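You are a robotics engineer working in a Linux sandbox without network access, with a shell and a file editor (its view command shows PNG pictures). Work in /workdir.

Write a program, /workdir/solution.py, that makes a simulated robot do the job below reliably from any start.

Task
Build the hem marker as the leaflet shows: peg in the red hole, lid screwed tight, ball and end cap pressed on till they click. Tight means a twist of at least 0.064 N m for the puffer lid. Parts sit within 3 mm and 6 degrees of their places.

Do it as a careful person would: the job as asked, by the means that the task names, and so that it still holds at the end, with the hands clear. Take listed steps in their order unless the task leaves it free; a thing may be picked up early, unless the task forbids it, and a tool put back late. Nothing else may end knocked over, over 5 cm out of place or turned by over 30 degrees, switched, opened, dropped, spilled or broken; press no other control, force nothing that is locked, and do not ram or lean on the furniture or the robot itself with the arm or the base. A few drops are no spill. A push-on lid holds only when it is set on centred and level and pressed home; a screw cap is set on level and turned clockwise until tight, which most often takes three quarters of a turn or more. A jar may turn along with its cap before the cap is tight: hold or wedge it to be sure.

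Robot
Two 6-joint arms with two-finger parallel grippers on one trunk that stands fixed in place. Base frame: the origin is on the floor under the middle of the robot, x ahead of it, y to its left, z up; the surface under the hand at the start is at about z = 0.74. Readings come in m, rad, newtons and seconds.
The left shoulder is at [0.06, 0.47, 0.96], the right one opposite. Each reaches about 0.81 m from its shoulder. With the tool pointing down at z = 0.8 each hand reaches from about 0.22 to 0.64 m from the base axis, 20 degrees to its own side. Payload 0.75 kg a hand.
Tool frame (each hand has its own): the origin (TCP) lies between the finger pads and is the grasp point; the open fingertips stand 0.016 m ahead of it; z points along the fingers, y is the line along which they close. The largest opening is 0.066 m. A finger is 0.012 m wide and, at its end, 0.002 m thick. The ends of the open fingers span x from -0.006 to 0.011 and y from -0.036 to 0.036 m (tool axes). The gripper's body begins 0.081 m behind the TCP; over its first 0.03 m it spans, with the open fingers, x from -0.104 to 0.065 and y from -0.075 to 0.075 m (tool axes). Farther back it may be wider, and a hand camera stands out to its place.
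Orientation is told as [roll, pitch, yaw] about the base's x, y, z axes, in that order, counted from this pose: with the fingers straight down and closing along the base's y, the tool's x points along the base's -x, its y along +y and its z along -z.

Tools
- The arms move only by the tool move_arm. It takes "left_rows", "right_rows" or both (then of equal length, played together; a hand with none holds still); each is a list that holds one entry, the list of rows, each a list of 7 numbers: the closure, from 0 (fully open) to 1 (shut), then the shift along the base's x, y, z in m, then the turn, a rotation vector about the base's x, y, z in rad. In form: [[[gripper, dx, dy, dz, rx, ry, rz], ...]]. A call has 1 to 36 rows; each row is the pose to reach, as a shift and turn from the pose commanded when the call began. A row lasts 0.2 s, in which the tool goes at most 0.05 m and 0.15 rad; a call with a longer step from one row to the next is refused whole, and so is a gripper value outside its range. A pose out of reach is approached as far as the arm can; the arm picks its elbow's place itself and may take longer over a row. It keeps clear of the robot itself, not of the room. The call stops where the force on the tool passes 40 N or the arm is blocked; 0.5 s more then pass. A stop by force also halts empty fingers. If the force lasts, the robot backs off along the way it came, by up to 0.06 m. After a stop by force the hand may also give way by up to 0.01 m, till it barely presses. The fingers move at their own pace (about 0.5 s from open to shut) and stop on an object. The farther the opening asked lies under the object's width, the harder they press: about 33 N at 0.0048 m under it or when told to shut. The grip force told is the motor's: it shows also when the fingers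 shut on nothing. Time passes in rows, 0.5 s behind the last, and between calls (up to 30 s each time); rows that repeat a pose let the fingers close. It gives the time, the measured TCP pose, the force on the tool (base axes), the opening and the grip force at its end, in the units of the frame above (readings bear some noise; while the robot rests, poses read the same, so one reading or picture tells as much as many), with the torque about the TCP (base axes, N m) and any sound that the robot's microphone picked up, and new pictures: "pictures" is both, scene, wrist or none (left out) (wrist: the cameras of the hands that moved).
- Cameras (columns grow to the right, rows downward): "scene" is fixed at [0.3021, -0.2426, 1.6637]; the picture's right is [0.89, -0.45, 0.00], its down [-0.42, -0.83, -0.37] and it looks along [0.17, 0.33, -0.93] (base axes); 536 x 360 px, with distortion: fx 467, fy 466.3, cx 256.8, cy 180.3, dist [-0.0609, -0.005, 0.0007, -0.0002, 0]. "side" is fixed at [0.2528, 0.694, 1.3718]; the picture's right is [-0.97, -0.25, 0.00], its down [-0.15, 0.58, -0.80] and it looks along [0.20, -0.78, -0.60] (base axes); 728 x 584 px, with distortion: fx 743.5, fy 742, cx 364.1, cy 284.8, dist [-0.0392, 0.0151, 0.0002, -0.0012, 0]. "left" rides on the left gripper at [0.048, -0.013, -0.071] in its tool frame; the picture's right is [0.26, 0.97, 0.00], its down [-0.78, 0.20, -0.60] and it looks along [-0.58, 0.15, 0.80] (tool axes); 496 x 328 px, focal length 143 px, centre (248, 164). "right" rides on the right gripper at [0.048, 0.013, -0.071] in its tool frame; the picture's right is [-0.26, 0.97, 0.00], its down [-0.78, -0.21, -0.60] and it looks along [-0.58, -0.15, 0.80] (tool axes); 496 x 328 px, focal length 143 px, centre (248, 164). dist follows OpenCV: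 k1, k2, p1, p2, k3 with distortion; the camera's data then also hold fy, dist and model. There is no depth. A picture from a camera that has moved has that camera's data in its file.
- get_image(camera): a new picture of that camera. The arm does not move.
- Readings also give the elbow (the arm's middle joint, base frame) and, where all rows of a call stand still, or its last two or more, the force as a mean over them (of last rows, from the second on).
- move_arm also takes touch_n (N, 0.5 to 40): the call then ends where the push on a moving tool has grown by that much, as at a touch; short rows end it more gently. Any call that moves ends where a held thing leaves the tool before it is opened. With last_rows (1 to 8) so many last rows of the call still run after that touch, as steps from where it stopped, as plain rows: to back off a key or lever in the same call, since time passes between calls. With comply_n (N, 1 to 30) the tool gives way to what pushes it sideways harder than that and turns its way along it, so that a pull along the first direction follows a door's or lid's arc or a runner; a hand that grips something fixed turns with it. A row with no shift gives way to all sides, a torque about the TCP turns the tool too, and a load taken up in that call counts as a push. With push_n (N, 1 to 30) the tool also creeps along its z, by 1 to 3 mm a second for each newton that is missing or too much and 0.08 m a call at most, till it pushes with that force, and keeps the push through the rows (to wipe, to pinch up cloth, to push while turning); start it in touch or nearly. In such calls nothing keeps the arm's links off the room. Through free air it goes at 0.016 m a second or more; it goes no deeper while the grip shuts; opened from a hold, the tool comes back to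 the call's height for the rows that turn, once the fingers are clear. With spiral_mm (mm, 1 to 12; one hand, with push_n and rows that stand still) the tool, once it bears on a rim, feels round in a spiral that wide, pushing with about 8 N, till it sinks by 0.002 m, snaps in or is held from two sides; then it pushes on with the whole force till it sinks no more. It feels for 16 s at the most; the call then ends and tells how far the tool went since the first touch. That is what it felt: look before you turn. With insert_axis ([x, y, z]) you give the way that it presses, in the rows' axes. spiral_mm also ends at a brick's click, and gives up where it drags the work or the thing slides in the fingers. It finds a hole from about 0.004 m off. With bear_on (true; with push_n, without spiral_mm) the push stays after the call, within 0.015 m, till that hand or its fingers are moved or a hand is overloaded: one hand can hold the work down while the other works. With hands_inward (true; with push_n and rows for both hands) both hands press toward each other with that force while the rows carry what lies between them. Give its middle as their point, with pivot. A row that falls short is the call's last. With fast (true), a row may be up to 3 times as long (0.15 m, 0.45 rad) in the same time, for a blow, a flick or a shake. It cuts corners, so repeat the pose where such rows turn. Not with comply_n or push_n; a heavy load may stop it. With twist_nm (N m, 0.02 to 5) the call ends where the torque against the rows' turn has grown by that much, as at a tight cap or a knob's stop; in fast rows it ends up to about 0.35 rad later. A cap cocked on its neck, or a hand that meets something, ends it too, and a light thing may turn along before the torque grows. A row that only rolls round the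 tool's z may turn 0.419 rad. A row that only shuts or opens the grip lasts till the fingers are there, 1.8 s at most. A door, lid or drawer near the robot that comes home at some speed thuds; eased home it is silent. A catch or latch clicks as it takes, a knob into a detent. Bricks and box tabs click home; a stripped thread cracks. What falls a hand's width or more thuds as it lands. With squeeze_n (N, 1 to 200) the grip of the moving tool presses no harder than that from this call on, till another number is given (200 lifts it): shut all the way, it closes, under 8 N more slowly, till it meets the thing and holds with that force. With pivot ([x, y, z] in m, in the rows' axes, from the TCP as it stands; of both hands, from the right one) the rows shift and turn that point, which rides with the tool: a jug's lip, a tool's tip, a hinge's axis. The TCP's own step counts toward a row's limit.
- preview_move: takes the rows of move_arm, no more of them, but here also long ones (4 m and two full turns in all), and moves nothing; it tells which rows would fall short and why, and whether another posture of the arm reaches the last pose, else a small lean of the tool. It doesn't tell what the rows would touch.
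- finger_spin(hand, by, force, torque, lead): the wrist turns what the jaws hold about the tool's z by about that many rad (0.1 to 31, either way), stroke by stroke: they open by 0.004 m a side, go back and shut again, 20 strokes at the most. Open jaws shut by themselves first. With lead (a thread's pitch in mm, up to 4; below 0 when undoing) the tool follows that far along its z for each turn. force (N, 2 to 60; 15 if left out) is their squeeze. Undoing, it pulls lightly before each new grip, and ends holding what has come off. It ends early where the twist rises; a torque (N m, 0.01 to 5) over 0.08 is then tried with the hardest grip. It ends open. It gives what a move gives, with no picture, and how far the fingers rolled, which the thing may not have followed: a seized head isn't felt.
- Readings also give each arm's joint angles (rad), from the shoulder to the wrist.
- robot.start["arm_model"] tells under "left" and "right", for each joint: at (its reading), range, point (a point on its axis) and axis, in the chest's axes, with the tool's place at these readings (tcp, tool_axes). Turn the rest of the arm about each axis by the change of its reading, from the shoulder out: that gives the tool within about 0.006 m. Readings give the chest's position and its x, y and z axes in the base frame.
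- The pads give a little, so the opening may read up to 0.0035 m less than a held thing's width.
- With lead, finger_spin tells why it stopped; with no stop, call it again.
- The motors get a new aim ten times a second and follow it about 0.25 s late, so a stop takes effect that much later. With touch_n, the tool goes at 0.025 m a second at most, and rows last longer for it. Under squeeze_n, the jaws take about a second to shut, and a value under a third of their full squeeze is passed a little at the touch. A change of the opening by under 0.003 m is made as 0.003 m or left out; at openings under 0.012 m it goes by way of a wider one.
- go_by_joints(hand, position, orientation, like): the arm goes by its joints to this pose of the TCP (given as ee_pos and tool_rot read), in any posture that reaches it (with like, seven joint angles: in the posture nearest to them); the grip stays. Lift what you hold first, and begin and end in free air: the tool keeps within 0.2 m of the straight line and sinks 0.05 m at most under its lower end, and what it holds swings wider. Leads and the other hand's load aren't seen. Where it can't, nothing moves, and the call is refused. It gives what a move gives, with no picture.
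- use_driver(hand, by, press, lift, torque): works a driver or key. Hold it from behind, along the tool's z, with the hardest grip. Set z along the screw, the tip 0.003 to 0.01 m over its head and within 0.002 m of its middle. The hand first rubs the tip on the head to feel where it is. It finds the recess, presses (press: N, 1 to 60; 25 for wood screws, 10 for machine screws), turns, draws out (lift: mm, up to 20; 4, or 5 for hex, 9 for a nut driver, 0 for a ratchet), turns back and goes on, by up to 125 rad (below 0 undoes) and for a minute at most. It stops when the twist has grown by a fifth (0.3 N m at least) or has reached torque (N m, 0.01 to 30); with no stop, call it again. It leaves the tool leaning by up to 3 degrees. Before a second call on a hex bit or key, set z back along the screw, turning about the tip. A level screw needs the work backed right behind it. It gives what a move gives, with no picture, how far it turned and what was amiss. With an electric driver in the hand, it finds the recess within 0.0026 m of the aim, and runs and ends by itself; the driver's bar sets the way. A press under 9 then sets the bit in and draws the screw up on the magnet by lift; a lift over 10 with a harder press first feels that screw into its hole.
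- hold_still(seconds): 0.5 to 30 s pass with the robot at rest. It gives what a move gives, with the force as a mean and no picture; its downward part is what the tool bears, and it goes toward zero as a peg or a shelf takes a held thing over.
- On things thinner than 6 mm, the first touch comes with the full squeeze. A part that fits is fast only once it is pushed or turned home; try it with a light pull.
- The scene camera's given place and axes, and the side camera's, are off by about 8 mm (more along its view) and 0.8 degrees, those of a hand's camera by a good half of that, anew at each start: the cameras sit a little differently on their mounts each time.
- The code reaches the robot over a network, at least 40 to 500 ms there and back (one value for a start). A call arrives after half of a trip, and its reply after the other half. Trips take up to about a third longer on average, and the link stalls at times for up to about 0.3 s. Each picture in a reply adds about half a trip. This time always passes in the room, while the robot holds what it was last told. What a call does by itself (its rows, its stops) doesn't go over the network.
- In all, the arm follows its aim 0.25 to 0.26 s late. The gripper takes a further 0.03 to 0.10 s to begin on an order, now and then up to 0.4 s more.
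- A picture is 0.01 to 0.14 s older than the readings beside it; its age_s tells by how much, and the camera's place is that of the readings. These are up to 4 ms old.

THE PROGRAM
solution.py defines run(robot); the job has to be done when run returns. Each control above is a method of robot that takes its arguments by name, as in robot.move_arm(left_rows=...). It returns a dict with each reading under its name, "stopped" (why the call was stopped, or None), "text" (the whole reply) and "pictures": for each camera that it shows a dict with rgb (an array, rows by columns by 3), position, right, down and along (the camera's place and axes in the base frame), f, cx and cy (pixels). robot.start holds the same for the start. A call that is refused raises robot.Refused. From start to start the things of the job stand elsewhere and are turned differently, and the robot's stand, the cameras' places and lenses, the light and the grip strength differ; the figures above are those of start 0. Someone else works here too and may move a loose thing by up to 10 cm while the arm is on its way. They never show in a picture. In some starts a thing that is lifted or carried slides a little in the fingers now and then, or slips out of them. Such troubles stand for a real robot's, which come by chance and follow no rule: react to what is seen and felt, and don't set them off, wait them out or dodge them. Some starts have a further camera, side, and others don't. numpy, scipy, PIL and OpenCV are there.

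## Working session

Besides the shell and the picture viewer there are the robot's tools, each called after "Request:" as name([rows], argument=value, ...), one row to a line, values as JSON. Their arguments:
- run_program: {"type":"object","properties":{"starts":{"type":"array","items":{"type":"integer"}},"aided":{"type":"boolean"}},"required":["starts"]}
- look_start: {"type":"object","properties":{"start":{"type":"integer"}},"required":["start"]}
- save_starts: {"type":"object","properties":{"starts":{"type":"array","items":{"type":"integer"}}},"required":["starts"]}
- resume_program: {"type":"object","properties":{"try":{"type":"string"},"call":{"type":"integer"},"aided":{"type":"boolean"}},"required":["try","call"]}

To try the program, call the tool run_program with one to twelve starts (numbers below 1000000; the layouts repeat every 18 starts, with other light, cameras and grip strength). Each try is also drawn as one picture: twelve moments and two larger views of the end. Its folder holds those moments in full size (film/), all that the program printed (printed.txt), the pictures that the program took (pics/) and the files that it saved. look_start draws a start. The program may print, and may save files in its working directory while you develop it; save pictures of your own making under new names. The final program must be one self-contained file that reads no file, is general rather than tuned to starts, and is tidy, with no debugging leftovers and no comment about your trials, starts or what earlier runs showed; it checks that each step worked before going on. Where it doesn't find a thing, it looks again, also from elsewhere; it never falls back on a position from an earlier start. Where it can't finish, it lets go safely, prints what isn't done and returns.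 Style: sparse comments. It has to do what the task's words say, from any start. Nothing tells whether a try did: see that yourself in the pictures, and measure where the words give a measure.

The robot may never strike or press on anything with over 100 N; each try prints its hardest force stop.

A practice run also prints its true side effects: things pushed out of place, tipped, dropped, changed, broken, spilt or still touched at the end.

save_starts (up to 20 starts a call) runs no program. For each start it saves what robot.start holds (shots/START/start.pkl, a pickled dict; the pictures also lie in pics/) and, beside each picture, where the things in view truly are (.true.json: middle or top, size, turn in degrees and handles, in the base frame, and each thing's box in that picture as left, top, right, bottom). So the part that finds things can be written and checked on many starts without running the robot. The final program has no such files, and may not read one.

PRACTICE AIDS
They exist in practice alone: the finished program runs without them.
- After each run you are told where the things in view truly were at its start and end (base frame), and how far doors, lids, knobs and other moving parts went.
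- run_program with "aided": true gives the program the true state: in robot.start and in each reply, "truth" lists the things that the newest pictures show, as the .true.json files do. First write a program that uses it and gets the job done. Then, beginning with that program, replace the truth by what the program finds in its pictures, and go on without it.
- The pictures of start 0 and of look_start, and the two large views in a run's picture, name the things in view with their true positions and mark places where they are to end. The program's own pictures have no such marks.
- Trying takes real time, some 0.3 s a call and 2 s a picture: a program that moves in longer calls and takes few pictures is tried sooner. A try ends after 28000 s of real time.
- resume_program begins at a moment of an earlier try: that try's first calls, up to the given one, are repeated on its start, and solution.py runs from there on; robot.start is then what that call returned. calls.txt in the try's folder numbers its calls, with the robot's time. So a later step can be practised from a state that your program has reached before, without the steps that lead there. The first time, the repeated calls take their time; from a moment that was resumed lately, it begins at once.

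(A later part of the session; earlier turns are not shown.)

```bash
cd /workdir && cat src/a_geometry.py src/b_shapes.py
```

```text
"""Builds the hem marker: rule, peg, slider, puffer, cartridge, lid, ball and end cap, in the leaflet's order.

Models of the parts are fitted to the pictures together with the faults of the arms and cameras. One hand fits each
part while the other watches, and each step is checked by sight, sound or twist before the next begins.
"""
from contextlib import suppress

import cv2
import numpy as np
from scipy.ndimage import distance_transform_edt
from scipy.sparse.csgraph import dijkstra
from scipy.spatial import ConvexHull

cv2.setNumThreads(1)

MM = 1e-3
DEG = np.pi / 180
EX, EY, EZ = np.eye(3)
TABLE = 0.74


class Trouble(Exception):
    pass


# ---------------------------------------------------------------- geometry

def unit(v):
    return np.asarray(v, float) / np.linalg.norm(v)


def norm(v):
    return np.linalg.norm(v, axis=-1)


def ramp(x, lo, hi):
    return np.clip((x - lo) / (hi - lo), 0, 1)


def thinned(points, spacing):
    """The indices of one point for each cell of a grid."""
    return np.unique(np.floor(points / spacing), axis=0, return_index=True)[1]


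def skew(v):
    return np.array([[0, -v[2], v[1]], [v[2], 0, -v[0]], [-v[1], v[0], 0]])


def turn(v):
    return cv2.Rodrigues(np.asarray(v, float))[0]


def rotvec(R):
    v = np.array([R[2, 1] - R[1, 2], R[0, 2] - R[2, 0], R[1, 0] - R[0, 1]]) / 2
    s, c = np.linalg.norm(v), (R[0, 0] + R[1, 1] + R[2, 2] - 1) / 2
    if c < -0.999:
        return cv2.Rodrigues(np.ascontiguousarray(R))[0].ravel()
    return v * (np.arctan2(s, c) / s) if s > 1e-9 else v


def frame(p=(0, 0, 0), R=None):
    T = np.eye(4)
    T[:3, 3] = p
    if R is not None:
        T[:3, :3] = R
    return T


def about(axis, angle):
    """Poses that turn by each angle about a coordinate axis."""
    angle = np.asarray(angle, float)
    T = np.zeros(angle.shape + (4, 4))
    i, j = (axis + 1) % 3, (axis + 2) % 3
    T[..., axis, axis] = T[..., 3, 3] = 1
    T[..., i, i] = T[..., j, j] = np.cos(angle)
    T[..., j, i] = np.sin(angle)
    T[..., i, j] = -T[..., j, i]
    return T


def at(x, y, z):
    return frame(np.array([x, y, z]) * MM)


def inv(T):
    return frame(-T[:3, :3].T @ T[:3, 3], T[:3, :3].T)


def apply(T, X):
    return np.asarray(X) @ T[:3, :3].T + T[:3, 3]


def nudge(T, xi):
    return T @ frame(xi[:3], turn(xi[3:]))


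def gap(A, B):
    D = inv(A) @ B
    return np.r_[D[:3, 3], rotvec(D[:3, :3])]


def offset(A, B):
    """The shift and turn from A to B in the base's axes."""
    return np.r_[B[:3, 3] - A[:3, 3], rotvec(B[:3, :3] @ A[:3, :3].T)]


def blend(A, B, t):
    return nudge(A, gap(A, B) * t)


def shifted(T, d):
    T = np.array(T)
    T[..., :3, 3] += d
    return T


def turned(T, v, pivot):
    R = turn(v)
    return frame(pivot - R @ pivot, R) @ T


def heading(v):
    return np.arctan2(v[1], v[0])


def wrap(a):
    return (a + np.pi) % (2 * np.pi) - np.pi


def swing(a, b):
    """The smallest rotation that takes direction a to direction b."""
    n = np.cross(a, b)
    s = np.linalg.norm(n)
    if s < 1e-9:
        return np.eye(3) if a @ b > 0 else turn(np.pi * unit(np.cross(a, np.roll(a, 1) + (0.1, 0.2, 0.3))))
    return turn(n / s * np.arctan2(s, a @ b))


class Solid:
    """A convex piece of a shape."""

    def __init__(self, points, colour, creases=True, outlined=True):
        self.points, self.colour = np.asarray(points, float), colour
        hull = ConvexHull(self.points)
        normals = hull.equations[:, :3]
        self.planes = hull.equations[np.unique(hull.equations.round(6) + 0.0, axis=0, return_index=True)[1]]
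        face, k = np.nonzero(hull.neighbors > np.arange(len(normals))[:, None])
        n1, n2 = normals[face], normals[hull.neighbors[face, k]]
        bend = (n1 * n2).sum(1)
        keep = (bend < 0.9999) & outlined
        self.ends = np.c_[hull.simplices[face, (k + 1) % 3], hull.simplices[face, (k + 2) % 3]][keep]
        self.n1, self.n2, self.sharp = n1[keep], n2[keep], (bend[keep] < 0.6) & creases
        self.centre = (self.points.min(0) + self.points.max(0)) / 2
        self.radius, self.volume = norm(self.points - self.centre).max(), hull.volume

    def edges(self, eye):
        """Vertex pairs of the edges that face the eye, and which of them are outline."""
        to_eye = eye - self.points[self.ends[:, 0]]
        f1, f2 = (self.n1 * to_eye).sum(1) > 0, (self.n2 * to_eye).sum(1) > 0
        use = (f1 != f2) | (self.sharp & f1)
        return self.ends[use], (f1 != f2)[use]

    def hides(self, eye, X, grow):
        """Which of the points X lie behind or in this solid, seen from the eye."""
        ray = X - eye
        t = np.clip(ray @ (self.centre - eye) / (ray * ray).sum(1), 0, 1)
        near = np.linalg.norm(eye + ray * t[:, None] - self.centre, axis=1) < self.radius + 2 * max(grow, 0)
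        if near.any():
            room = grow - self.planes[:, :3] @ eye - self.planes[:, 3]
            rate = ray[near] @ self.planes[:, :3].T
            cross = room / np.where(np.abs(rate) < 1e-12, 1e-12, rate)
            enter = np.where(rate < 0, cross, 0).max(1)
            near[near] = enter < np.where(rate >= 0, cross, 1).min(1).clip(max=1)
        return near

    def distance(self, X):
        return (X @ self.planes[:, :3].T + self.planes[:, 3]).max(1)


class Mark:
    """A closed line on a flat face: a label's border or the rim of a hole."""

    def __init__(self, points, normal, colour=None):
        self.points, self.normal, self.colour = np.asarray(points, float), np.asarray(normal, float), colour
        self.centre = self.points.mean(0)
        self.radius = norm(self.points - self.centre).max()
        n = np.arange(len(self.points))
        self.ends = np.c_[n, np.roll(n, -1)]

    def edges(self, eye):
        facing = self.normal @ unit(eye - self.centre) > 0.25
        ends = self.ends if facing else self.ends[:0]
        return ends, np.full(len(ends), self.colour is not None)


class Bulk:
    """The distance field of a shape, for keeping clear of it."""

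    def __init__(self, shape, cell=1.5 * MM, pad=24 * MM):
        self.shape, self.cell, self.pad = shape, cell, pad
        solids = [piece for piece in shape if isinstance(piece, Solid)]
        self.corners = np.vstack([solid.points for solid in solids])
        self.centre = (self.corners.min(0) + self.corners.max(0)) / 2
        self.radius = norm(self.corners - self.centre).max()
        self.origin = self.corners.min(0) - pad
        inside = np.zeros(np.ceil((np.ptp(self.corners, axis=0) + 2 * pad) / cell).astype(int) + 1, bool)
        for solid in solids:
            lo, hi = self.cells(solid.points.min(0)), self.cells(solid.points.max(0)) + 1
            for layer in np.mgrid[tuple(map(slice, lo, hi))].reshape(3, hi[0] - lo[0], -1).transpose(1, 2, 0):
                inside[tuple(layer.T)] |= solid.distance(self.origin + layer * cell) < cell / 4
        steps = distance_transform_edt(~inside) - distance_transform_edt(inside) + inside - 0.25
        self.field = (steps * cell).astype(np.float32)

    def cells(self, X):
        return ((X - self.origin) / self.cell + 0.5).astype(int)

    def distance(self, X):
        return self.field.take(np.ravel_multi_index(self.cells(X).T, self.field.shape, mode='clip'))

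    def skin(self, spacing):
        points = np.vstack([self.corners, self.origin + np.argwhere(np.abs(self.field) < self.cell / 2) * self.cell])
        points = points[self.distance(points) > -self.cell]
        return points[thinned(points, spacing)]


def hull(points, colour='black', **options):
    return Solid(np.array(points) * MM, colour, **options)


def box(x, y, z, colour='black', **options):
    return hull([(a, b, c) for a in x for b in y for c in z], colour, **options)


def circle(r, z, n=24):
    a = (np.arange(n) + 0.5) * 2 * np.pi / n
    r = r * (1 + (np.pi / n) ** 2 / 3)
    return np.c_[r * np.cos(a), r * np.sin(a), np.full(n, z)] * MM


def lathe(profile, colour, n=24, **options):
    return Solid(np.vstack([circle(r, z, n) for r, z in profile]), colour, **options)


def oblong(x, y, z, colour=None):
    return Mark(np.array([(x[0], y[0], z), (x[1], y[0], z), (x[1], y[1], z), (x[0], y[1], z)]) * MM, EZ, colour)


def both(v, mid=0.0):
    return mid - v, mid + v


# ---------------------------------------------------------------- shapes (mm)

class Kind:
    """A part: its shape, the ways to hold it and to lie, and the twin poses that only its details tell apart."""

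    def __init__(self, colour, shape, holds=(), round_=False, cell=1.6 * MM, slants=(0,), twins=(), give=0.0,
                 swings=np.eye(4)[None]):
        self.colour, self.shape, self.round, self.slants = colour, shape, round_, np.array(slants) * DEG
        self.give, self.swings = give, swings
        self.twins, self.details = twins, [piece for piece in shape if piece.colour not in (None, colour)]
        self.bulk = Bulk(shape, cell, 20 * MM + 3 * cell)
        self.skin = self.bulk.skin(5 * cell)
        solids = [piece for piece in shape if isinstance(piece, Solid)]
        self.weight_centre = np.average([s.centre for s in solids], axis=0, weights=[s.volume for s in solids])
        self.rests = self.resting_poses()
        self.grasps = [g for hold in holds for g in self.grasps_of(*hold)]

    def resting_poses(self):
        planes = Solid(self.bulk.corners, None).planes
        height = -planes[:, :3] @ self.weight_centre - planes[:, 3]
        under = self.weight_centre + planes[:, :3] * height[:, None]
        downs = []
        for n in planes[(under @ planes[:, :3].T + planes[:, 3]).max(1) < 1e-6, :3]:
            n = np.array([np.hypot(*n[:2]), 0, n[2]]) if self.round else n
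            if all(n @ known < 0.99 for known in downs):
                downs.append(n)
        rests = [self.laid(frame(R=swing(n, -EZ))) for n in sorted(downs, key=lambda n: n[2])]
        return [T for T in rests if self.steadiness(T) > 0.1]

    def rest(self, up):
        return max(self.rests, key=lambda T: T[2, :3] @ up)

    def laid(self, T):
        """The pose T moved up or down until the part touches the table."""
        return shifted(T, EZ * (TABLE - apply(T, self.bulk.corners)[:, 2].min()))

    def steadiness(self, T):
        """The slope on which it would tip over, lying like T."""
        X = apply(T, self.bulk.corners) - apply(T, self.weight_centre)
        feet = X[X[:, 2] < X[:, 2].min() + 0.1 * MM]
        return (feet @ circle(1 / MM, 0).T).max(0).min() / -feet[0, 2]

    def apart(self, A, B):
        """Whether two poses differ by more than a fit can bridge."""
        axes = (A - B)[:3, 2:3] if self.round else (A - B)[:3, :3]
        return norm(apply(A - B, self.bulk.centre)) > 7 * MM or norm(axes.T).max() > 0.3

    def alike(self, T, count=18):
        """The poses that look like T and may differ in how the part can be taken from the table."""
        if not self.round:
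            return T[None]
        if abs(T[2, 2]) > 0.95:
            return T @ about(2, np.arange(count) * 2 * np.pi / count)
        return T @ about(2, heading(T[2]) + np.r_[self.slants, self.slants + np.pi])

    def grasps_of(self, point, across, width, cost=0.0, fits=True):
        point, y, width = np.array(point) * MM, unit(across), width * MM
        for lean in np.arange(0, 181 if self.round else 360, 12) * DEG:
            z = turn(y * lean) @ unit(y * y[2] - EZ - 1e-6 * EX)
            for roll in (1, -1):
                for depth in (12, 7):
                    T = frame(point, np.c_[np.cross(y, z) * roll, y * roll, z]) @ at(-3, 0, -depth)
                    shut, wide = (self.bulk.distance(apply(T, hand_points(w))).min() for w in (width, width + 12 * MM))
                    if shut > -1.6 * MM and wide > 2.5 * MM:
                        yield Grasp(T, width, point, cost + 0.04 * (depth - 7), fits)


class Grasp:
    def __init__(self, T, width, point, cost, fits=True, caution=7.0):
        self.T, self.width, self.point, self.cost, self.fits, self.caution = T, width, point, cost, fits, caution


def finger_shape(side):
    def face(*points):
        return [(x, (17 - z) * 0.1, z) for x, z in points]

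    def piece(points):
        return hull(np.array(points) * (1, side, 1), creases=False)

    knuckle = [(17 + 9.6 * np.cos(a), -50.1 + 9.6 * np.sin(a)) for a in np.arange(16) * np.pi / 8]
    return [piece(face((-1.9, 16.2), (7.8, 16), (-20.6, -55.6), (-26.8, -53.9))
                  + [(-1.9, 2.4, 16.2), (-20.6, 27, -55.6), (-26.8, 27, -53.9), (-12.3, 23.4, -34.7), (-20, 23.4, -34.7)]),
            piece(face((8, 16.2), (-1.9, 16.2), (10.5, -43.7), (18.7, -36.8))
                  + [(8, 2.4, 16.2), (-1.9, 2.4, 16.2), (18.7, 25.6, -36.8), (10.5, 25.6, -43.7)]),
            piece(face(*knuckle) + [(x, 27, z) for x, z in knuckle]),
            piece([(x, y, z) for x in (-19.2, 18.9) for y in (8, 27) for z in (-55.6, -82)])]


def screw_holes(side):
    ring = circle(1.1, 0, 12)[:, [0, 2, 1]]
    return [Mark((ring + np.array([x, 7.95, -62.2]) * MM) * (1, side, 1), -side * EY, 'void') for x in (-12.2, 0, 12.1)]


def palm_shape():
    return [hull([(x, y * w, z) for x in both(23) for y in (-1, 1) for w, z in ((75, -81), (75, -100), (36, -135))]),
            box(both(24), both(30), (-165, -110)), box(both(28), both(28), (-225, -160)),
            hull([(x, y, z) for y in both(24) for x, z in ((-106, -117), (-93, -93), (-50, -116), (-63, -141))]),
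            box((-60, -20), both(14), (-140, -118)), box((44, 65), both(23), (-90, -68)),
            hull([(x, y * w, z) for y in (-1, 1)
                  for x, w, z in ((50, 17, -76), (50, 17, -86), (18, 4, -90), (18, 4, -100))])]


def hand_points(width):
    return np.vstack([PALM_SKIN, FINGER_SKIN + EY * width / 2, (FINGER_SKIN + EY * width / 2) * (1, -1, 1)])


FINGERS = {side: Bulk(finger_shape(side)) for side in (1, -1)}
PALM = Bulk(palm_shape(), 4 * MM, 40 * MM)
FOREARM = Bulk([box((-40, 320), both(35), both(35))], 7 * MM, 50 * MM)
UPPER_ARM = [box((0, 340), both(45), both(65))]
PALM_SKIN, FOREARM_SKIN = PALM.skin(20 * MM), FOREARM.skin(45 * MM)
FINGER_SKIN = np.vstack([[p for p in FINGERS[1].skin(4 * MM) if p[2] > -2 * MM],
                         [p for p in FINGERS[1].skin(11 * MM) if p[2] <= -2 * MM]])
HAND_MARGIN = np.clip(-0.1 * hand_points(0)[:, 2], 0, 10 * MM)


def make_pokes():
    """Poses of the shut hand that touch the end of a part with the fingertips."""
    tips = np.array([p for p in hand_points(0) if p[2] > 12 * MM])
    for lean, side in [(0, 0)] + [(a * DEG, b * DEG) for a in (20, 40, 58) for b in range(0, 360, 45)]:
        way = np.r_[np.sin(lean) * np.cos(side), np.sin(lean) * np.sin(side), np.cos(lean)]
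        point = np.average(tips, axis=0, weights=np.exp(tips @ way / (0.7 * MM)))
        yield Grasp(frame(R=swing(way, EZ)) @ frame(-point), 0.0, np.zeros(3), 0.6 * (1 - way[0]))


def make_kinds():
    holes = [Mark(circle(r, 0, 16)[:, [0, 2, 1]] + np.array([0, 5.8 * side, z]) * MM, side * EY, colour) for side in (-1, 1)
             for r, z, colour in ((2.6, 49.1, None), (2.6, 74.1, None), (2.6, 99.1, None), (5.75, 74.1, 'red'))]
    plate = [(x * (50.2 + 14.8 * np.cos(a)), y * (30.2 + 14.8 * np.sin(a)), z)
             for x in (-1, 1) for y in (-1, 1) for a in np.linspace(0, np.pi / 2, 5) for z in (0, 4.2)]
    bulb = [(20.3 * np.sin(a), 31.2 - 21.4 * np.cos(a)) for a in np.linspace(0.15, np.pi - 0.15, 16)]
    rolls = about(2, np.arange(19) * 2.4) @ about(1, 8 * DEG * np.sqrt(np.arange(19)))
    kinds = {
        'leaflet': Kind('white', [
            hull([(x, y, z) for y in both(210) for x, z in ((0, 3.5), (5, 0), (193, 262), (188, 265))], 'white'),
            hull([(x, y, z) for y in both(195) for x, z in ((10, 0), (193, 0), (193, 255))], 'white', outlined=False)],
            cell=6 * MM),
        'foot': Kind('navy', [
            hull(plate, 'navy'), box(both(60.2), both(40.2), (3.2, 14.1), 'navy'),
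            box(both(14.9, -20), both(11), (14.1, 39), 'navy'),
            oblong(both(10, -20), both(6), 39), oblong(both(25.2, 28), both(8.2, -22), 14.1, 'wood')],
            [((-20, 0, 27), EX, 30), ((-20, 0, 27), EY, 22)], cell=2 * MM, twins=about(2, [np.pi])),
        'rest': Kind('wood', [
            box(both(18), both(60), (0, 3), 'wood'), box(both(18), (-55, -43), (3, 14), 'wood'),
            box(both(18), (43, 55), (3, 14), 'wood')], cell=2 * MM),
        'rule': Kind('wood', [
            box(both(9.9), both(5.8), (0, 190.3), 'wood'), lathe([(2.8, 189), (2.8, 198)], 'brass', 12), *holes],
            [((0, 0, 95), EX, 20), ((0, 0, 80), EX, 20, 0.2), ((0, 0, 110), EX, 20, 0.3), ((0, 0, 95), EY, 12, 0.3)],
            twins=at(0, 0, 190.3) @ about(1, [np.pi])),
        'peg': Kind('red', [
            lathe([(7.7, 0), (7.7, 12)], 'red'), lathe([(4, 11), (4, 18.1)], 'steel', 16),
            lathe([(2.4, 17), (2.4, 40.8), (1.4, 42.3)], 'steel', 12, creases=False)],
            [((0, 0, 8.5), EY, 15.6), ((0, 0, 6), EY, 15.6, 0.1)], True),
        'slider': Kind('black', [
            box(both(13.7), both(9.6), (0, 41.4)), box(both(18.2, 58.1), both(18.2), (0, 19.3)),
            box((12.7, 41), both(5), (0.2, 15)),
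            oblong(both(10.2), both(6.15), 41.4), oblong(both(15.3, 58.1), both(15.3), 19.3)],
            [((4, 0, 26), EY, 19.2), ((0, 0, 30), EX, 27.4, 0.2), ((52, 0, 11), EY, 36.4, 0.6)]),
        'puffer': Kind('white', [
            box(both(14.8), both(14.8), (0, 34.4), 'white'), lathe([(10.9, 33.4), (10.9, 43.4)], 'white'),
            Mark(circle(8.2, 43.4), EZ),
            hull([(x, s * y, z) for x, y in ((14.3, 3.3), (35.9, 10.8)) for s in (-1, 1) for z in (25.5, 30.1)], 'brass')],
            [((0, 0, 29), EY, 29.6)] + [((0, 0, 42), (1, y, 0), 21.8, 1.0) for y in (0, 1, -1)]
            + [((0, y, z), EX, 29.6, 0.7, False) for y, z in ((9, 16), (-9, 16), (0, 10))],
            twins=about(2, np.arange(1, 4) * np.pi / 2)),
        'cartridge': Kind('sky', [
            lathe([(5.9, 0), (7.15, 2), (7.15, 40.8), (5.3, 43.4)], 'sky', creases=False)],
            [((0, 0, 38), EY, 14.3), ((0, 0, 22), EY, 14.3, 0.2, False), ((0, 0, 21.7), EZ, 43.4, 1.0, False)], True),
        'lid': Kind('black', [
            lathe([(15, 0), (15, 18.3)], 'black', 32), lathe([(3.1, 17), (3.1, 28)], 'brass', 12, creases=False)],
            [((0, 0, 12.5), EY, 30)], True),
        'ball': Kind('orange', [
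            lathe(bulb, 'orange', 32, creases=False), lathe([(8.55, 1), (8.55, 14)], 'orange', creases=False),
            lathe([(9.3, 0), (9.3, 3.4)], 'orange', creases=False)],
            [((0, 0, 31), (0, 1, z), 41, 1.2 * abs(z)) for z in (0, 0.8, -0.8)], True, slants=(0, 20, -20, 38, -38),
            give=4 * MM, swings=at(0, 0, 31) @ rolls @ about(2, -np.arange(19) * 2.4) @ at(0, 0, -31)),
        'cap': Kind('brass', [
            lathe([(10.7, 0), (10.7, 11.9), (7, 13.7), (3, 14.6)], 'brass', creases=False)],
            [((0, 0, 8.5), EY, 21.4), ((0, 0, 7.3), EZ, 14.6, 2.0, False)], True)}
    foot, rule, ball = kinds['foot'], kinds['rule'], kinds['ball']
    foot.rests = foot.rests[:1]
    rule.rests = [shifted(rule.rest(-EY), EZ * 14 * MM), rule.rest(-EY), rule.rest(EX)]
    ball.rests = [ball.laid(about(1, tilt * DEG)) for tilt in (90, 70, 0, 120)]
    return kinds
```

```bash
cd /workdir && cat src/c_vision.py
```

```text
# ---------------------------------------------------------------- pictures

TABLE_RGB = np.array([105., 121., 109.])


def sample(image, uv):
    flat = np.asarray(uv, np.float32).reshape(-1, 2)
    pad = 256 - len(flat) % 256
    grid = np.vstack([flat, np.zeros((pad, 2), np.float32)]).reshape(-1, 256, 2)
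    out = cv2.remap(image, grid, None, cv2.INTER_LINEAR, borderMode=cv2.BORDER_REPLICATE)
    return out.reshape((-1,) + image.shape[2:])[:len(flat)].reshape(np.shape(uv)[:-1] + image.shape[2:])


def backdrop(light):
    return (cv2.medianBlur((light * 60 + 160).clip(0, 255).astype(np.uint8), 21) - 160.0) / 60


def camera_pose(picture):
    u, _, vt = np.linalg.svd(np.array([picture[k] for k in ('right', 'down', 'along')], float).T)
    return frame(picture['position'], u @ vt)


class Body:
    """A shape that rides on a node; one that is not fitted only hides others."""

    def __init__(self, shape, node, local=np.eye(4), fitted=True, grow=0.3 * MM):
        self.shape, self.node, self.local, self.fitted, self.grow = shape, node, local, fitted, grow

    def world(self):
        return self.node.world() @ self.local


class Sight:
    """How bodies should show in a camera."""

    def __init__(self, picture, camera, bodies):
        self.f = np.array([picture['f'], picture.get('fy', picture['f'])], float)
        self.c = np.array([picture['cx'], picture['cy']], float) - 0.5
        self.camera, self.bodies, self.size = camera, bodies, np.array(np.shape(picture['rgb'])[1::-1])

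    def pixels(self, Xc):
        return Xc[..., :2] / np.maximum(Xc[..., 2:], 1e-4) * self.f + self.c

    def project(self, X):
        return self.pixels(apply(inv(self.camera.world()), X))

    def inside(self, uv, border=3):
        return ((uv > border) & (uv < self.size - 1 - border)).all(-1)

    def covered(self, bodies, above=0.0):
        mask, to_camera = np.zeros(self.size[::-1], np.uint8), inv(self.camera.world())
        for body in bodies:
            for piece in body.shape:
                X = apply(body.world(), piece.points)
                Xc = apply(to_camera, X)
                if Xc[:, 2].min() > 0.01 and (X[:, 2].max() > above or body.node not in LEDGES):
                    cv2.fillConvexPoly(mask, cv2.convexHull(self.pixels(Xc).round().astype(np.int32)), 1)
        return cv2.dilate(mask, np.ones((3, 3)))

    def unexplained(self):
        return 1 - self.covered(self.bodies)

    def outlines(self, mover=None, only=None):
        """The visible outlines of all fitted bodies, or of those that a given node moves in the picture."""
        eye, screens = self.camera.world()[:3, 3], []
        for body in self.bodies:
            T = body.world()
            screens += [(body, piece, inv(T), apply(T, piece.centre) - eye)
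                        for piece in body.shape if isinstance(piece, Solid)]
        rays, radii = np.array([s[3] for s in screens]), np.array([s[1].radius + 2 * s[0].grow for s in screens])
        found = []
        for body in self.bodies:
            still = mover and body.node.rides_on(mover) == self.camera.rides_on(mover)
            if still or not body.fitted or only and body.node not in only:
                continue
            outline = Outline(self, body.shape, body.world(), body)
            if outline.weight.sum() >= 4:
                X = apply(body.world(), outline.X)
                middle = X.mean(0) - eye
                apart = np.arccos(np.clip(rays @ unit(middle) / norm(rays), -1, 1))
                near = (apart < half_angle(radii, rays) + half_angle(norm(X - X.mean(0)).max(), middle))
                seen = np.ones(len(X), bool)
                for k in np.nonzero(near & (norm(rays) - radii < norm(X - eye).max()))[0]:
                    owner, piece, N, _ = screens[k]
                    hidden = piece.hides(apply(N, eye), apply(N, X), -0.1 * MM if owner is body else owner.grow)
                    seen &= ~hidden | (owner is body and outline.piece == body.shape.index(piece))
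                outline.keep(seen)
            if outline.weight.sum() >= 4:
                found.append(outline)
        return found


class View(Sight):
    """A picture, undistorted and balanced on the green table."""

    def __init__(self, picture, camera, bodies, table):
        super().__init__(picture, camera, bodies)
        rgb = np.asarray(picture['rgb'])[..., :3].astype(np.float32)
        if picture.get('dist') is not None:
            K = np.array([[self.f[0], 0, self.c[0]], [0, self.f[1], self.c[1]], [0, 0, 1]])
            rgb = cv2.undistort(rgb, K, np.asarray(picture['dist'], float))
        Xc = apply(inv(camera.world()), table)
        uv = self.pixels(Xc)
        u, v = uv[self.inside(uv) & (Xc[:, 2] > 0.03)].astype(int).T
        bare = rgb[v, u][self.unexplained()[v, u] > 0]
        if len(bare) > 150:
            camera.gain = (TABLE_RGB / np.median(bare + 1, axis=0)).astype(np.float32)
        self.rgb, self.glare = rgb * camera.gain, ramp(rgb[..., :2].min(2), 225, 248)
        soft = cv2.GaussianBlur(self.rgb, (0, 0), 0.6) + 8
        self.light = np.log(soft.sum(2) / np.float32(TABLE_RGB.sum() + 24))
        self.red, self.blue = np.log(soft[..., 0] / soft[..., 1]), np.log(soft[..., 2] / soft[..., 1])
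        self.maps = {}
        sums = cv2.blur(cv2.blur(np.dstack([self.like('table') * self.light, self.like('table')]), (31, 31)), (31, 31))
        self.light -= sums[..., 0] / (sums[..., 1] + 0.03)

    def like(self, colour):
        """How well each pixel fits a colour, from 0 to 1."""
        if colour not in self.maps:
            l, a, b = self.light, self.red, self.blue
            self.maps[colour] = {
                'table': lambda: ramp(np.hypot(a + 0.14, b + 0.11), 0.14, 0.08) * ramp(l, -1.1, -0.8),
                'navy': lambda: ramp(b, 0.0, 0.16) * ramp(a, -0.04, -0.14),
                'sky': lambda: ramp(b, 0.04, 0.24) * ramp(a, -0.22, -0.34) * ramp(l, -0.65, -0.35),
                'wood': lambda: ramp(a, -0.04, 0.12) * ramp(a, 0.55, 0.4) * ramp(b, -0.12, -0.3),
                'brass': lambda: np.maximum(ramp(a, -0.06, 0.1) * ramp(a, 0.6, 0.45) * ramp(b, -0.15, -0.45),
                                            0.7 * self.glare),
                'red': lambda: ramp(a, 0.05, 0.45) * ramp(b + 0.5 * a, -0.2, 0.0),
                'orange': lambda: ramp(a, 0.15, 0.55) * ramp(b, 0.0, -0.18),
                'white': lambda: np.maximum(ramp(np.hypot(a, b) - 0.25 * l.clip(0.1), 0.11, 0.03) * ramp(l, -0.5, -0.15),
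                                            0.7 * self.glare),
                'steel': lambda: ramp(np.hypot(a, b), 0.14, 0.06),
                'void': lambda: ramp(backdrop(l) - l, 0.08, 0.4),
                'black': lambda: ramp(l, -0.15, -0.45) * ramp(np.hypot(a, b) + 0.1 * l, 0.13, 0.06),
            }[colour]().astype(np.float32)
        return self.maps[colour]


def half_angle(radius, ray):
    return np.where(radius < norm(ray), np.arcsin(np.minimum(radius / norm(ray), 1)), np.pi)


class Outline:
    """Points along the edges of a shape as a view should show them, and where they are found."""

    def __init__(self, view, shape, T, body=None, spacing=2.0):
        self.view, self.shape, self.body = view, shape, body
        M = inv(view.camera.world()) @ T
        eye, edges = inv(M)[:3, 3], []
        for k, piece in enumerate(shape):
            ends, rim = piece.edges(eye)
            edges.append(np.c_[piece.points[ends].reshape(-1, 6), np.tile([*piece.centre, k], (len(rim), 1)), rim])
        edges = np.vstack(edges)
        a, b = apply(M, edges[:, :3]), apply(M, edges[:, 3:6])
        length = norm(view.pixels(a) - view.pixels(b))
        count = np.where(np.maximum(a[:, 2], b[:, 2]) > 0.01, np.clip(np.round(length / spacing), 1, 70), 0).astype(int)
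        i = np.repeat(np.arange(len(edges)), count)
        t = (np.arange(len(i)) - np.repeat(np.cumsum(count) - count, count) + 0.5) / count[i]
        self.along = edges[i, 3:6] - edges[i, :3]
        self.X = edges[i, :3] + self.along * t[:, None]
        self.inward, self.piece, self.rim = edges[i, 6:9] - self.X, edges[i, 9].astype(int), edges[i, 10] > 0
        self.weight = np.minimum(length[i] / count[i] / spacing, 1)
        self.place(T)
        self.target, self.trust, self.noise = self.uv, np.zeros(len(i)), 1.0
        self.keep((self.depth > 0.015) & view.inside(self.uv))

    def keep(self, which):
        for name in ('X', 'along', 'inward', 'piece', 'rim', 'weight', 'uv', 'depth', 'normal', 'target', 'trust'):
            setattr(self, name, getattr(self, name)[which])

    def place(self, T):
        M = inv(self.view.camera.world()) @ T
        Xc = apply(M, np.array([self.X, self.X + self.along * 1e-3, self.X + self.inward * 1e-3]))
        self.uv, along, inward = self.view.pixels(Xc)
        normal = (along - self.uv)[:, ::-1] * (1, -1) / (norm(along - self.uv)[:, None] + 1e-12)
        self.normal = normal * np.where((normal * (inward - self.uv)).sum(1) > 0, -1, 1)[:, None]
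        self.depth = Xc[0, :, 2]

    def contrast(self, uv, reach=1.4, which=slice(None)):
        """At places uv (points by candidates by 2): how much more of its colour lies inside than outside."""
        out = np.zeros(uv.shape[:2], np.float32)
        colours, rim = np.array([str(piece.colour) for piece in self.shape])[self.piece[which]], self.rim[which]
        for colour in set(colours[rim]):
            i = rim & (colours == colour)
            step, like = self.normal[which][i, None] * reach, self.view.like(colour)
            out[i] = sample(like, uv[i] - step) - sample(like, uv[i] + step)
        return out

    def sparse(self, most=120):
        pick = np.nonzero(self.rim)[0]
        return pick[::len(pick) // most + 1]

    def slide(self, radius):
        """Finds the shift of the whole outline in the picture that fits its colours best."""
        pick, step = self.sparse(), max(1.0, radius / 12)
        self.trust, self.noise = np.zeros(len(self.X)), 2 + step
        if self.weight[pick].sum() < 3:
            return 0.0
        g = np.arange(-np.ceil(radius / step), np.ceil(radius / step) + 0.1) * step
        shifts = np.stack(np.meshgrid(g, g), -1).reshape(-1, 2)
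        contrast = self.contrast(self.uv[pick, None] + shifts, 1.0 + 0.6 * step, pick)
        fit = self.weight[pick] @ contrast / self.weight[pick].sum()
        best = np.argmax(fit * (1 - 0.15 * (shifts ** 2).sum(1) / radius ** 2))
        self.target = self.uv + shifts[best]
        self.trust[pick] = self.weight[pick] * ramp(fit[best], 0.08, 0.25)
        return float(fit[best])

    def snap(self, radius):
        """Finds for each point the nearest fitting edge in the picture."""
        s = np.arange(-radius - 1, radius + 1.01, 0.5)
        line = self.uv[:, None] + self.normal[:, None] * s[:, None]
        side = self.normal[:, None, ::-1] * (0.7, -0.7)
        rgb = (sample(self.view.rgb, line + side) + sample(self.view.rgb, line - side)) / 2
        slope = norm(rgb[:, 2:] - rgb[:, :-2])
        before, mid, after = slope[:, :-2], slope[:, 1:-1], slope[:, 2:]
        s = s[2:-2]
        strength = ramp(mid / (rgb[:, 2:-2].mean(2) + 25), 0.03, 0.22) * (mid >= before) * (mid > after)
        match = np.where(self.rim[:, None], 0.35 + 0.65 * ramp(self.contrast(line[:, 2:-2]), -0.05, 0.45), 0.7)
        worth = np.sqrt(strength) * match
        i, k = np.arange(len(line)), np.argmax(worth * np.exp(-0.7 * (s / radius) ** 2), axis=1)
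        bend = np.minimum(before + after - 2 * mid, -1e-6)[i, k]
        self.target = self.uv + self.normal * (s[k] + 0.25 * np.clip((before - after)[i, k] / bend, -2, 2))[:, None]
        self.trust, self.noise = self.weight * worth[i, k], 0.7

    def misses(self):
        """The misses along the normals in pixels, and their change with a twist of the body about its origin."""
        view, C, T = self.view, self.view.camera.world(), self.body.world()
        Xc = apply(inv(C) @ T, self.X)
        g = self.normal * view.f / Xc[:, 2:]
        g = np.c_[g, -(g * Xc[:, :2]).sum(1) / Xc[:, 2]] @ C[:3, :3].T
        return ((view.pixels(Xc) - self.target) * self.normal).sum(1), np.c_[g, np.cross(self.X @ T[:3, :3].T, g)]

    def twist(self):
        origin = self.body.world()[:3, 3]
        return self.body.node.twist(origin) - self.view.camera.twist(origin)

    def doubt(self, cover):
        """By how many pixels the outline may be off."""
        J, G = self.misses()[1], self.twist()
        return np.sqrt(((J @ (G @ cover @ G.T)) * J).sum(1).max())

    def evidence(self, tolerance):
        """What the targets tell of the twist, allowing that the outline is a little swollen or displaced."""
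        miss, J = self.misses()
        w = self.trust / (1 + (miss / tolerance) ** 2) ** 2 / self.noise ** 2 / (1 + self.trust.sum() / 200)
        slack = np.hypot(0.2 * self.noise, 0.1 * MM * self.view.f[0] / self.depth.mean())
        J = np.c_[J, self.rim * 1.5, self.normal]
        H, e = J.T @ (J * w[:, None]), J.T @ (w * miss)
        K = H[:6, 6:] @ np.linalg.inv(H[6:, 6:] + np.eye(3) / slack ** 2)
        return H[:6, :6] - K @ H[6:, :6], e[:6] - K @ e[6:]

    def quality(self):
        """The share of the outline that lies on an edge of the picture."""
        hit = (np.abs(self.misses()[0]) < 0.9) & (self.trust > 0.25 * self.weight)
        share = self.weight * np.where(self.rim, 1, 0.3)
        return float(share @ hit / share.sum())
```

```bash
cd /workdir && cat src/d_kinematics.py src/e_belief.py src/f_arm.py
```

```text
# ---------------------------------------------------------------- kinematics

JOINTS = [0, 1, 3, 4, 5, 6]
JOINT_AXES = (2, 1, 1, 0, 1, 0)
MASSES = ((1, 0.8, (0.2, 0, 0)), (2, 0.73, (0.19, 0, 0)), (4, 0.11, (0.03, 0, 0)), (6, 0.7, (-0.01, 0, -0.1)))
DOWN = np.diag([-1., 1., -1.])
FLANGE = frame(R=np.array([[0., 0, 1], [0, 1, 0], [-1, 0, 0]]))


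def read_pose(reply, side):
    roll, pitch, yaw = reply[side + '_tool_rot']
    return frame(reply[side + '_ee_pos'], (about(2, yaw) @ about(1, pitch) @ about(0, roll))[:3, :3] @ DOWN)


def told_pose(T):
    M = T[:3, :3] @ DOWN
    angles = [np.arctan2(M[2, 1], M[2, 2]), np.arctan2(-M[2, 0], np.hypot(*M[2, 1:])), heading(M[:, 0])]
    return {'position': T[:3, 3].tolist(), 'orientation': [float(a) for a in angles]}


class Kinematics:
    """An arm as its motors report it. Angles: azimuth, shoulder, elbow, forearm roll, wrist bend, hand roll."""

    def __init__(self, start, side):
        model, chest = start['arm_model'][side], np.round(start['chest position'], 2)
        point = np.array(model['point'])[JOINTS] + chest
        tool = frame(np.array(model['tcp']) + chest, np.array(model['tool_axes']).T)
        self.shoulder = point[1]
        self.upper, self.fore, self.hand = np.linalg.norm(np.diff([*point[[1, 2, 4]], tool[:3, 3]], axis=0), axis=1)
        readings = np.array(model['at'])[JOINTS]
        q = self.solve(tool)[0]
        if readings[4] < 0:
            q = self.flipped(q)
        self.sign = np.sign((self.axes(self.links(q)) * np.array(model['axis'])[JOINTS]).sum(1))
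        self.zero = wrap(q - self.sign * readings)
        self.limits = np.sort(self.zero + self.sign * np.array(model['range'])[JOINTS].T, axis=0)

    @staticmethod
    def flipped(q):
        return np.r_[q[:3], wrap(q[3] + np.pi), -q[4], wrap(q[5] + np.pi)]

    def links(self, q):
        """The frames of the six links and of the tool."""
        q = np.asarray(q, float)
        T, out = frame(self.shoulder), []
        for k, length in enumerate((0, 0, self.upper, 0, self.fore, 0)):
            T = T @ frame((length, 0, 0)) @ about(JOINT_AXES[k], q[..., k])
            out.append(T)
        return np.stack(out + [T @ frame((self.hand, 0, 0)) @ FLANGE], -3)

    def tool(self, q):
        return self.links(q)[..., 6, :, :]

    @staticmethod
    def axes(links):
        return links[range(6), :3, JOINT_AXES]

    def jacobian(self, q):
        links = self.links(q)
        axes = self.axes(links)
        return np.vstack([np.cross(axes, links[6, :3, 3] - links[:6, :3, 3]).T, axes.T])

    def solve(self, T):
        """Angles for tool poses, elbow up and wrist bent forward, and the wrist's distance from the shoulder."""
        d = T[..., :3, 3] - self.hand * T[..., :3, 2] - self.shoulder
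        a, b, r = self.upper, self.fore, np.linalg.norm(d, axis=-1)
        azimuth = np.arctan2(d[..., 1], d[..., 0])
        shoulder = -np.arcsin(d[..., 2] / r) - np.arccos(np.clip((a * a + r * r - b * b) / (2 * a * r), -1, 1))
        elbow = np.arccos(np.clip((r * r - a * a - b * b) / (2 * a * b), -1, 1))
        M = about(1, -shoulder - elbow) @ about(2, -azimuth) @ T @ FLANGE.T
        return np.stack([azimuth, shoulder, elbow, np.arctan2(M[..., 1, 0], -M[..., 2, 0]),
                         np.arccos(np.clip(M[..., 0, 0], -1, 1)), np.arctan2(M[..., 0, 1], M[..., 0, 2])], -1), r

    def read(self, reply, side):
        """The angles that agree best with the joint readings and the tool pose reading."""
        q = self.zero + self.sign * np.array(reply[side + '_joint angles'])[JOINTS]
        weight = 1 / np.array([0.12 * MM] * 3 + [0.9e-3] * 3)
        J = self.jacobian(q) * weight[:, None]
        miss = offset(self.tool(q), read_pose(reply, side)) * weight
        return q + np.linalg.solve(J.T @ J + np.eye(6) / 0.6e-3 ** 2, J.T @ miss)

    def load(self, q):
        """Roughly the torques that the arm's weight puts on its joints."""
        links = self.links(q)
        axes, torque = self.axes(links), np.zeros(6)
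        for k, mass, centre in MASSES:
            n = min(k + 1, 6)
            torque[:n] += (axes[:n] * np.cross(apply(links[k], centre) - links[:n, :3, 3], -9.81 * mass * EZ)).sum(1)
        return torque


# ---------------------------------------------------------------- belief

class Node:
    """An uncertain pose, told in its parent's frame."""
    size = 6

    def __init__(self, belief, T, parent=None):
        self.belief, self.T, self.parent = belief, T, parent
        self.slot = belief.enrol(self)

    def move(self, step):
        self.T = nudge(self.T, step)

    def slope(self):
        return np.eye(6)

    def world(self):
        return self.parent.world() @ self.T if self.parent else self.T

    def rides_on(self, other):
        return self is other or bool(self.parent and self.parent.rides_on(other))

    def twist(self, point):
        """How a point of it shifts and turns in the base's axes with each unknown."""
        G = self.parent.twist(point) if self.parent else np.zeros((6, len(self.belief.cover)))
        G[:, self.slot] = lever(self.world(), point) @ self.slope()
        return G

    def play(self, shift, twist, axes=np.eye(3), pivot=None):
        """The ways it may move, given as spreads along and about some axes."""
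        T = self.world()
        spread = np.r_[np.broadcast_to(shift, 3) * MM, np.broadcast_to(twist, 3) * DEG]
        return np.linalg.solve(lever(T, T[:3, 3] if pivot is None else pivot), np.kron(np.eye(2), axes) * spread)

    def loosen(self, play, afresh=False):
        if afresh:
            self.belief.cover[self.slot] = self.belief.cover[:, self.slot] = 0
        self.belief.cover[self.slot, self.slot] += play @ play.T

    def fade(self, keep):
        scale = np.ones(len(self.belief.cover))
        scale[self.slot] = keep
        self.belief.cover *= np.outer(scale, scale)

    def attach(self, parent):
        T, F = self.world(), np.eye(len(self.belief.cover))
        G = self.twist(T[:3, 3]) - (parent.twist(T[:3, 3]) if parent else 0)
        F[self.slot] = np.linalg.solve(lever(T, T[:3, 3]), G)
        self.belief.cover = F @ self.belief.cover @ F.T
        self.parent = parent
        self.put(T)

    def put(self, T):
        self.T = inv(self.parent.world()) @ T if self.parent else T


def lever(T, point):
    """Takes a twist in the frame T to the shift and turn at a point, in the base's axes."""
    L = np.zeros((6, 6))
    L[:3, :3] = L[3:, 3:] = T[:3, :3]
    L[:3, 3:] = skew(T[:3, 3] - point) @ T[:3, :3]
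    return L


class Camera(Node):
    def __init__(self, belief, T, shift, twist, parent=None):
        super().__init__(belief, T, parent)
        self.gain = np.ones(3, np.float32)
        self.loosen(self.play(shift, twist, self.world()[:3, :3]))


class Part(Node):
    def __init__(self, belief, name, kind):
        super().__init__(belief, np.eye(4))
        self.name, self.kind, self.lying, self.proof = name, kind, kind.rests[0], 0.0
        self.known = self.sure = self.clicked = self.done = self.rocked = False
        self.seat, self.regrasps, self.twists = None, 0, []

    def placed(self):
        return self.known and (not isinstance(self.parent, Part) or self.parent.placed())

    def centre(self):
        return apply(self.world(), self.kind.bulk.centre)

    def loosen(self, play, afresh=False):
        super().loosen(play * np.r_[np.ones(5), not self.kind.round][:, None], afresh)

    def rattle(self, keep):
        """Lets a fitted part move within its play."""
        T, shift, twist, height = self.seat
        self.fade(keep)
        self.T = blend(T, self.T, keep)
        play = self.play(shift, twist, self.world()[:3, :3], apply(self.world(), EZ * height * MM))
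        self.loosen(play * np.sqrt(1 - keep ** 2))

    def sliding(self, shift, twist):
        return self.play((shift, shift, 0.1), (0.1, 0.1, twist), pivot=self.centre())


class Hand(Node):
    """Where a tool truly is: the motors' readings corrected for joint offsets, flex, the arm's seat and a wobble."""
    size = 24
    SPREAD = np.r_[20, 20, 25, 55, 35, 35, 0, 4, 5, 15, 15, 15, 5, 5, 5, 9, 9, 9] * 1e-3
    WOBBLE = np.r_[[0.35 * MM] * 3, [0.12 * DEG] * 3]

    def __init__(self, belief, kinematics, q):
        super().__init__(belief, np.eye(4))
        self.kinematics, self.fault, self.q, self.load = kinematics, np.zeros(24), q, kinematics.load(q)
        self.loosen(np.diag(np.r_[self.SPREAD, self.WOBBLE]))
        self.move(0)

    def move(self, step):
        self.fault = self.fault + step
        self.seat = shifted(turned(np.eye(4), self.fault[15:18], self.kinematics.shoulder), self.fault[12:15])
        self.wobble = nudge(np.eye(4), self.fault[18:])
        self.angles = self.q + self.fault[:6] + self.fault[6:12] * self.load
        self.T = self.tool(self.angles)

    def slope(self):
        J = self.kinematics.jacobian(self.angles)
        seat = lever(frame(self.kinematics.shoulder), self.T[:3, 3])
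        return np.c_[np.kron(np.eye(2), self.T[:3, :3].T) @ np.c_[J, J * self.load, seat], np.eye(6)]

    def arrive(self, q, shaken=0.0):
        """Takes new readings. The farther it went, the less is left of the old wobble."""
        keep = np.exp(-norm(q - self.q) / 0.2 - 0.03)
        fade = np.r_[np.ones(18), [keep] * 6]
        self.fade(fade)
        self.loosen(np.diag(np.r_[np.zeros(18), self.WOBBLE * np.sqrt(1 - keep ** 2 + shaken ** 2)]))
        self.q, self.load = q, self.kinematics.load(q)
        self.move(self.fault * (fade - 1))

    def links(self, angles):
        return self.seat @ self.kinematics.links(angles)

    def tool(self, angles):
        return self.links(angles)[..., 6, :, :] @ self.wobble

    def solve(self, T):
        return self.kinematics.solve(inv(self.seat) @ T @ inv(self.wobble))

    def follow(self, poses):
        return np.unwrap(np.vstack([self.angles, self.solve(np.array(poses))[0]]), axis=0)[1:]

    def reading(self, angles):
        q = angles - self.fault[:6]
        return q - self.fault[6:12] * self.kinematics.load(q)


class Belief:
    """All uncertain poses with their joint covariance, corrected by pictures."""

    def __init__(self):
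        self.nodes, self.cover = [], np.zeros((0, 0))

    def enrol(self, node):
        self.nodes.append(node)
        self.cover = np.pad(self.cover, (0, node.size))
        return slice(len(self.cover) - node.size, len(self.cover))

    def memory(self):
        return self.cover.copy(), [dict(vars(node)) for node in self.nodes]

    def recall(self, memory):
        self.cover = memory[0].copy()
        for node, fields in zip(self.nodes, memory[1]):
            vars(node).update(fields)

    def settle(self, outlines, tolerances, moved):
        """Two steps towards the poses that meet the targets; returns the covariance that would follow."""
        twists = [outline.twist() for outline in outlines]
        for _ in range(2):
            A, b = np.zeros_like(self.cover), np.zeros(len(moved))
            for outline, G, tolerance in zip(outlines, twists, tolerances):
                H, e = outline.evidence(tolerance)
                A += G.T @ H @ G
                b -= G.T @ e
            cover = np.linalg.solve(np.eye(len(b)) + self.cover @ A, self.cover)
            step = cover @ (b + A @ moved) - moved
            moved += step
            for node in self.nodes:
                node.move(step[node.slot])
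        return (cover + cover.T) / 2

    def fit(self, views):
        """Fits all poses to the views, coarsely by colour, then by edges; returns the outlines."""
        moved = np.zeros(len(self.cover))
        outlines = [outline for view in views for outline in view.outlines()]
        radii = np.minimum([2.6 * outline.doubt(self.cover) for outline in outlines], 48)
        if (radii > 4).any():
            while (radii > 4).any():
                for outline, radius in zip(outlines, radii):
                    outline.place(outline.body.world())
                    outline.slide(radius) if radius > 4 else outline.snap(3)
                self.settle(outlines, 0.7 * radii.clip(3), moved)
                radii = radii / 2.2
            outlines = [outline for view in views for outline in view.outlines()]
        for radius in (3.5, 2.5, 1.5, 1.5):
            for outline in outlines:
                outline.place(outline.body.world())
                outline.snap(radius)
            sound = [outline for outline in outlines if radius > 2 or outline.quality() > 0.3]
            cover = self.settle(sound, [0.6 * radius] * len(sound), moved)
        self.cover = cover
        return outlines


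def hunt(views, node, play, count=2000):
    """Searches widely for where a node's outlines fit the colours best; returns that fit."""
    rng, best = np.random.default_rng(0), 0.0
    for reach in (2.2, 1.6, 1.3):
        tries = rng.uniform(-1, 1, (count, play.shape[1])) @ play.T
        tries[0] = 0
        total, weight = np.zeros(count), 6.0
        for outline in [outline for view in views for outline in view.outlines(node)]:
            pick, G = outline.sparse(), outline.twist()[:, node.slot]
            if len(pick):
                T, C = outline.body.world(), outline.view.camera.world()
                twists = tries @ G.T
                arms = outline.X[pick] @ T[:3, :3].T
                swept = np.cross(twists[:, 3:], arms[:, None])
                X = T[:3, 3] + arms[:, None] + twists[:, :3] + swept + np.cross(twists[:, 3:], swept) / 2
                share = outline.weight[pick] * outline.weight[outline.rim].sum() / outline.weight[pick].sum()
                total += share @ outline.contrast(outline.view.pixels(apply(inv(C), X)), reach, pick)
                weight += share.sum()
        node.move(tries[np.argmax(total)])
        play, count, best = play * 0.3, 400, float(total.max() / weight)
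    return best


# ---------------------------------------------------------------- arms

FULL_WIDTH = 66 * MM


class Arm:
    """An arm with its hand and camera. Its joints sag and stick, so the aims lead the wanted angles."""
    SAG = np.array([0, -2.7, -2.5, -6, -6.5, 0]) * 1e-3
    GIVE = np.array([7, 7, 7, 18, 19, 40]) * 1e-3

    def __init__(self, belief, start, side):
        self.side, self.kinematics = side, Kinematics(start, side)
        self.hand = Hand(belief, self.kinematics, self.kinematics.read(start, side))
        mount = inv(read_pose(start, side)) @ camera_pose(start['pictures'][side])
        self.camera = Camera(belief, mount, 4.5, 0.3, self.hand)
        self.aim, self.width, self.closure = self.hand.q, start[side + '_width'], 0.0
        self.extra, self.run = np.zeros((2, 6)), np.zeros(6)
        self.held = self.grasp = self.source = None
        self.adrift, self.shunned = True, []
        self.home = frame((0.28, 1.04 * self.kinematics.shoulder[1], 1.04), DOWN)

    def band(self, q):
        """The least and the most by which the aim can differ from angles at rest."""
        load = self.kinematics.load(q)
        half = np.array([4.5, 1.5 + 1.5 * abs(load[1]), 7, 2.4, 1.3, 5]) * 1e-3
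        return np.sort(self.SAG * load + np.array([-half, half]) + self.extra, axis=0)

    def aims_along(self, path):
        q, aim, aims, self.run = self.hand.q, self.aim, [], np.zeros(6)
        for goal in map(self.hand.reading, path):
            lo, hi = self.band(goal)
            step = (goal - q) * (np.abs(goal - q) > 4e-4)
            aim = np.where(step != 0, goal + np.where(step > 0, hi, lo), np.clip(aim, q + lo, q + hi))
            if not aims:
                aims.append(aim - step)
            q, self.run = q + step, self.run * (self.run * step >= 0) + step
            aims.append(aim)
        return np.array(aims)

    def slope(self, point):
        return lever(frame(self.hand.T[:3, 3]), point) @ self.kinematics.jacobian(self.hand.angles)

    def lead(self, force, point):
        """By how much the aims must lead for the hand to push with a force at a point."""
        return self.GIVE * (force @ self.slope(point)[:3])

    def sway(self, point):
        """The angles per shift of a point on the hand, sparing the joints that stick most."""
        lo, hi = self.band(self.hand.q)
        J = self.slope(point) * np.r_[1, 1, 1, [0.04] * 3][:, None]
        return np.linalg.solve(J.T @ J + np.diag(2 * (hi - lo)) ** 2, J[:3].T)

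    def eased(self, path, pace):
        """Angles for each row along a path, starting and ending gently."""
        path = np.array(path)
        steps = np.linspace(0, len(path) - 1, 25)
        dense = np.array([np.interp(steps, range(len(path)), joint) for joint in path.T]).T
        cost = np.r_[0, np.cumsum(self.stride(dense) + 1e-9)]
        marks = ease(int(1.5 * cost[-1] / pace) + 2) * cost[-1]
        return np.array([np.interp(marks, cost, joint) for joint in dense.T]).T

    def stride(self, angles):
        """The steps between angles as shares of the longest row."""
        T = self.kinematics.tool(angles)
        turning = np.arccos(np.clip(((T[1:, :3, :3] * T[:-1, :3, :3]).sum((1, 2)) - 1) / 2, -1, 1))
        joints = np.abs(np.diff(angles, axis=0)).max(1)
        return np.max([norm(np.diff(T[:, :3, 3], axis=0)) / 0.048, turning / 0.145, joints / 0.2], axis=0)

    def note(self, reply, driven, free):
        """Takes new readings, and learns from how the joints followed through free air."""
        q = self.kinematics.read(reply, self.side)
        if driven and reply['stopped']:
            self.aim, self.adrift = q, True
        elif driven and free:
            self.adrift |= norm(self.kinematics.jacobian(q)[:3] @ (self.aim - q - self.band(q).mean(0))) > 0.018
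            self.extra += 0.2 * np.clip(self.aim - q - self.band(q), -0.008, 0.008) * [self.run < -0.006, self.run > 0.006]
        self.hand.arrive(q, 0.0 if free else 1.0)
        self.width = reply[self.side + '_width']

    def hold(self):
        """The grasp as it turned out."""
        return Grasp(inv(self.held.T), self.grasp.width, self.grasp.point, 0.0, self.grasp.fits, 1.0)

    def fingers(self, width=None):
        return [(FINGERS[side], frame(EY * side * (self.width if width is None else width) / 2)) for side in (1, -1)]

    def bulks(self, angles=None):
        links = self.hand.links(self.hand.angles if angles is None else angles)
        found = [(PALM, links[6]), (FOREARM, links[2])] + [(bulk, links[6] @ T) for bulk, T in self.fingers()]
        return found + ([(self.held.kind.bulk, links[6] @ self.held.T)] if self.held else [])

    def screens(self, own):
        """The bodies with which it hides things from a camera."""
        links = inv(self.hand.T) @ self.hand.links(self.hand.angles)
        found = [Body(bulk.shape, self.hand, T, False, (1.2 if own else 2.5) * MM) for bulk, T in self.fingers()]
        if not own:
            found += [Body(shape, self.hand, links[k], False, 4 * MM)
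                      for shape, k in ((PALM.shape, 6), (FOREARM.shape, 2), (UPPER_ARM, 1))]
        return found

    def allows(self, angles):
        lo, hi = self.kinematics.limits + self.hand.fault[:6]
        return ((angles > lo - 0.02) & (angles < hi + 0.02)).all()

    def strain(self, T, caution=7.0):
        """Angles for tool poses and how awkward they are; infinite where out of reach."""
        angles, reach = self.hand.solve(T)
        q, (lo, hi) = angles - self.hand.fault[:6], self.kinematics.limits
        spare = np.minimum(q - lo, hi - q).min(-1)
        cost = 2 * ramp(reach, 0.52, 0.578) ** 2 + 2 * ramp(q[..., 4], 0.65, 0.22) ** 2 + ramp(spare, 0.4, 0.05) ** 2
        cost = cost + sum(3 * ramp(norm(angles - blocked), 0.8, 0.3) for blocked in self.shunned)
        risk = np.max([ramp(reach, 0.575, 0.587), ramp(q[..., 4], 0.24, 0.16), ramp(q[..., 4], 1.93, 2.03),
                       ramp(spare, 0.06, 0.02)], axis=0)
        return angles, np.where(risk < 1, cost + caution * risk, np.inf)


def ease(steps):
    t = np.arange(1, steps + 1) / steps
    return t * t * (3 - 2 * t)
```

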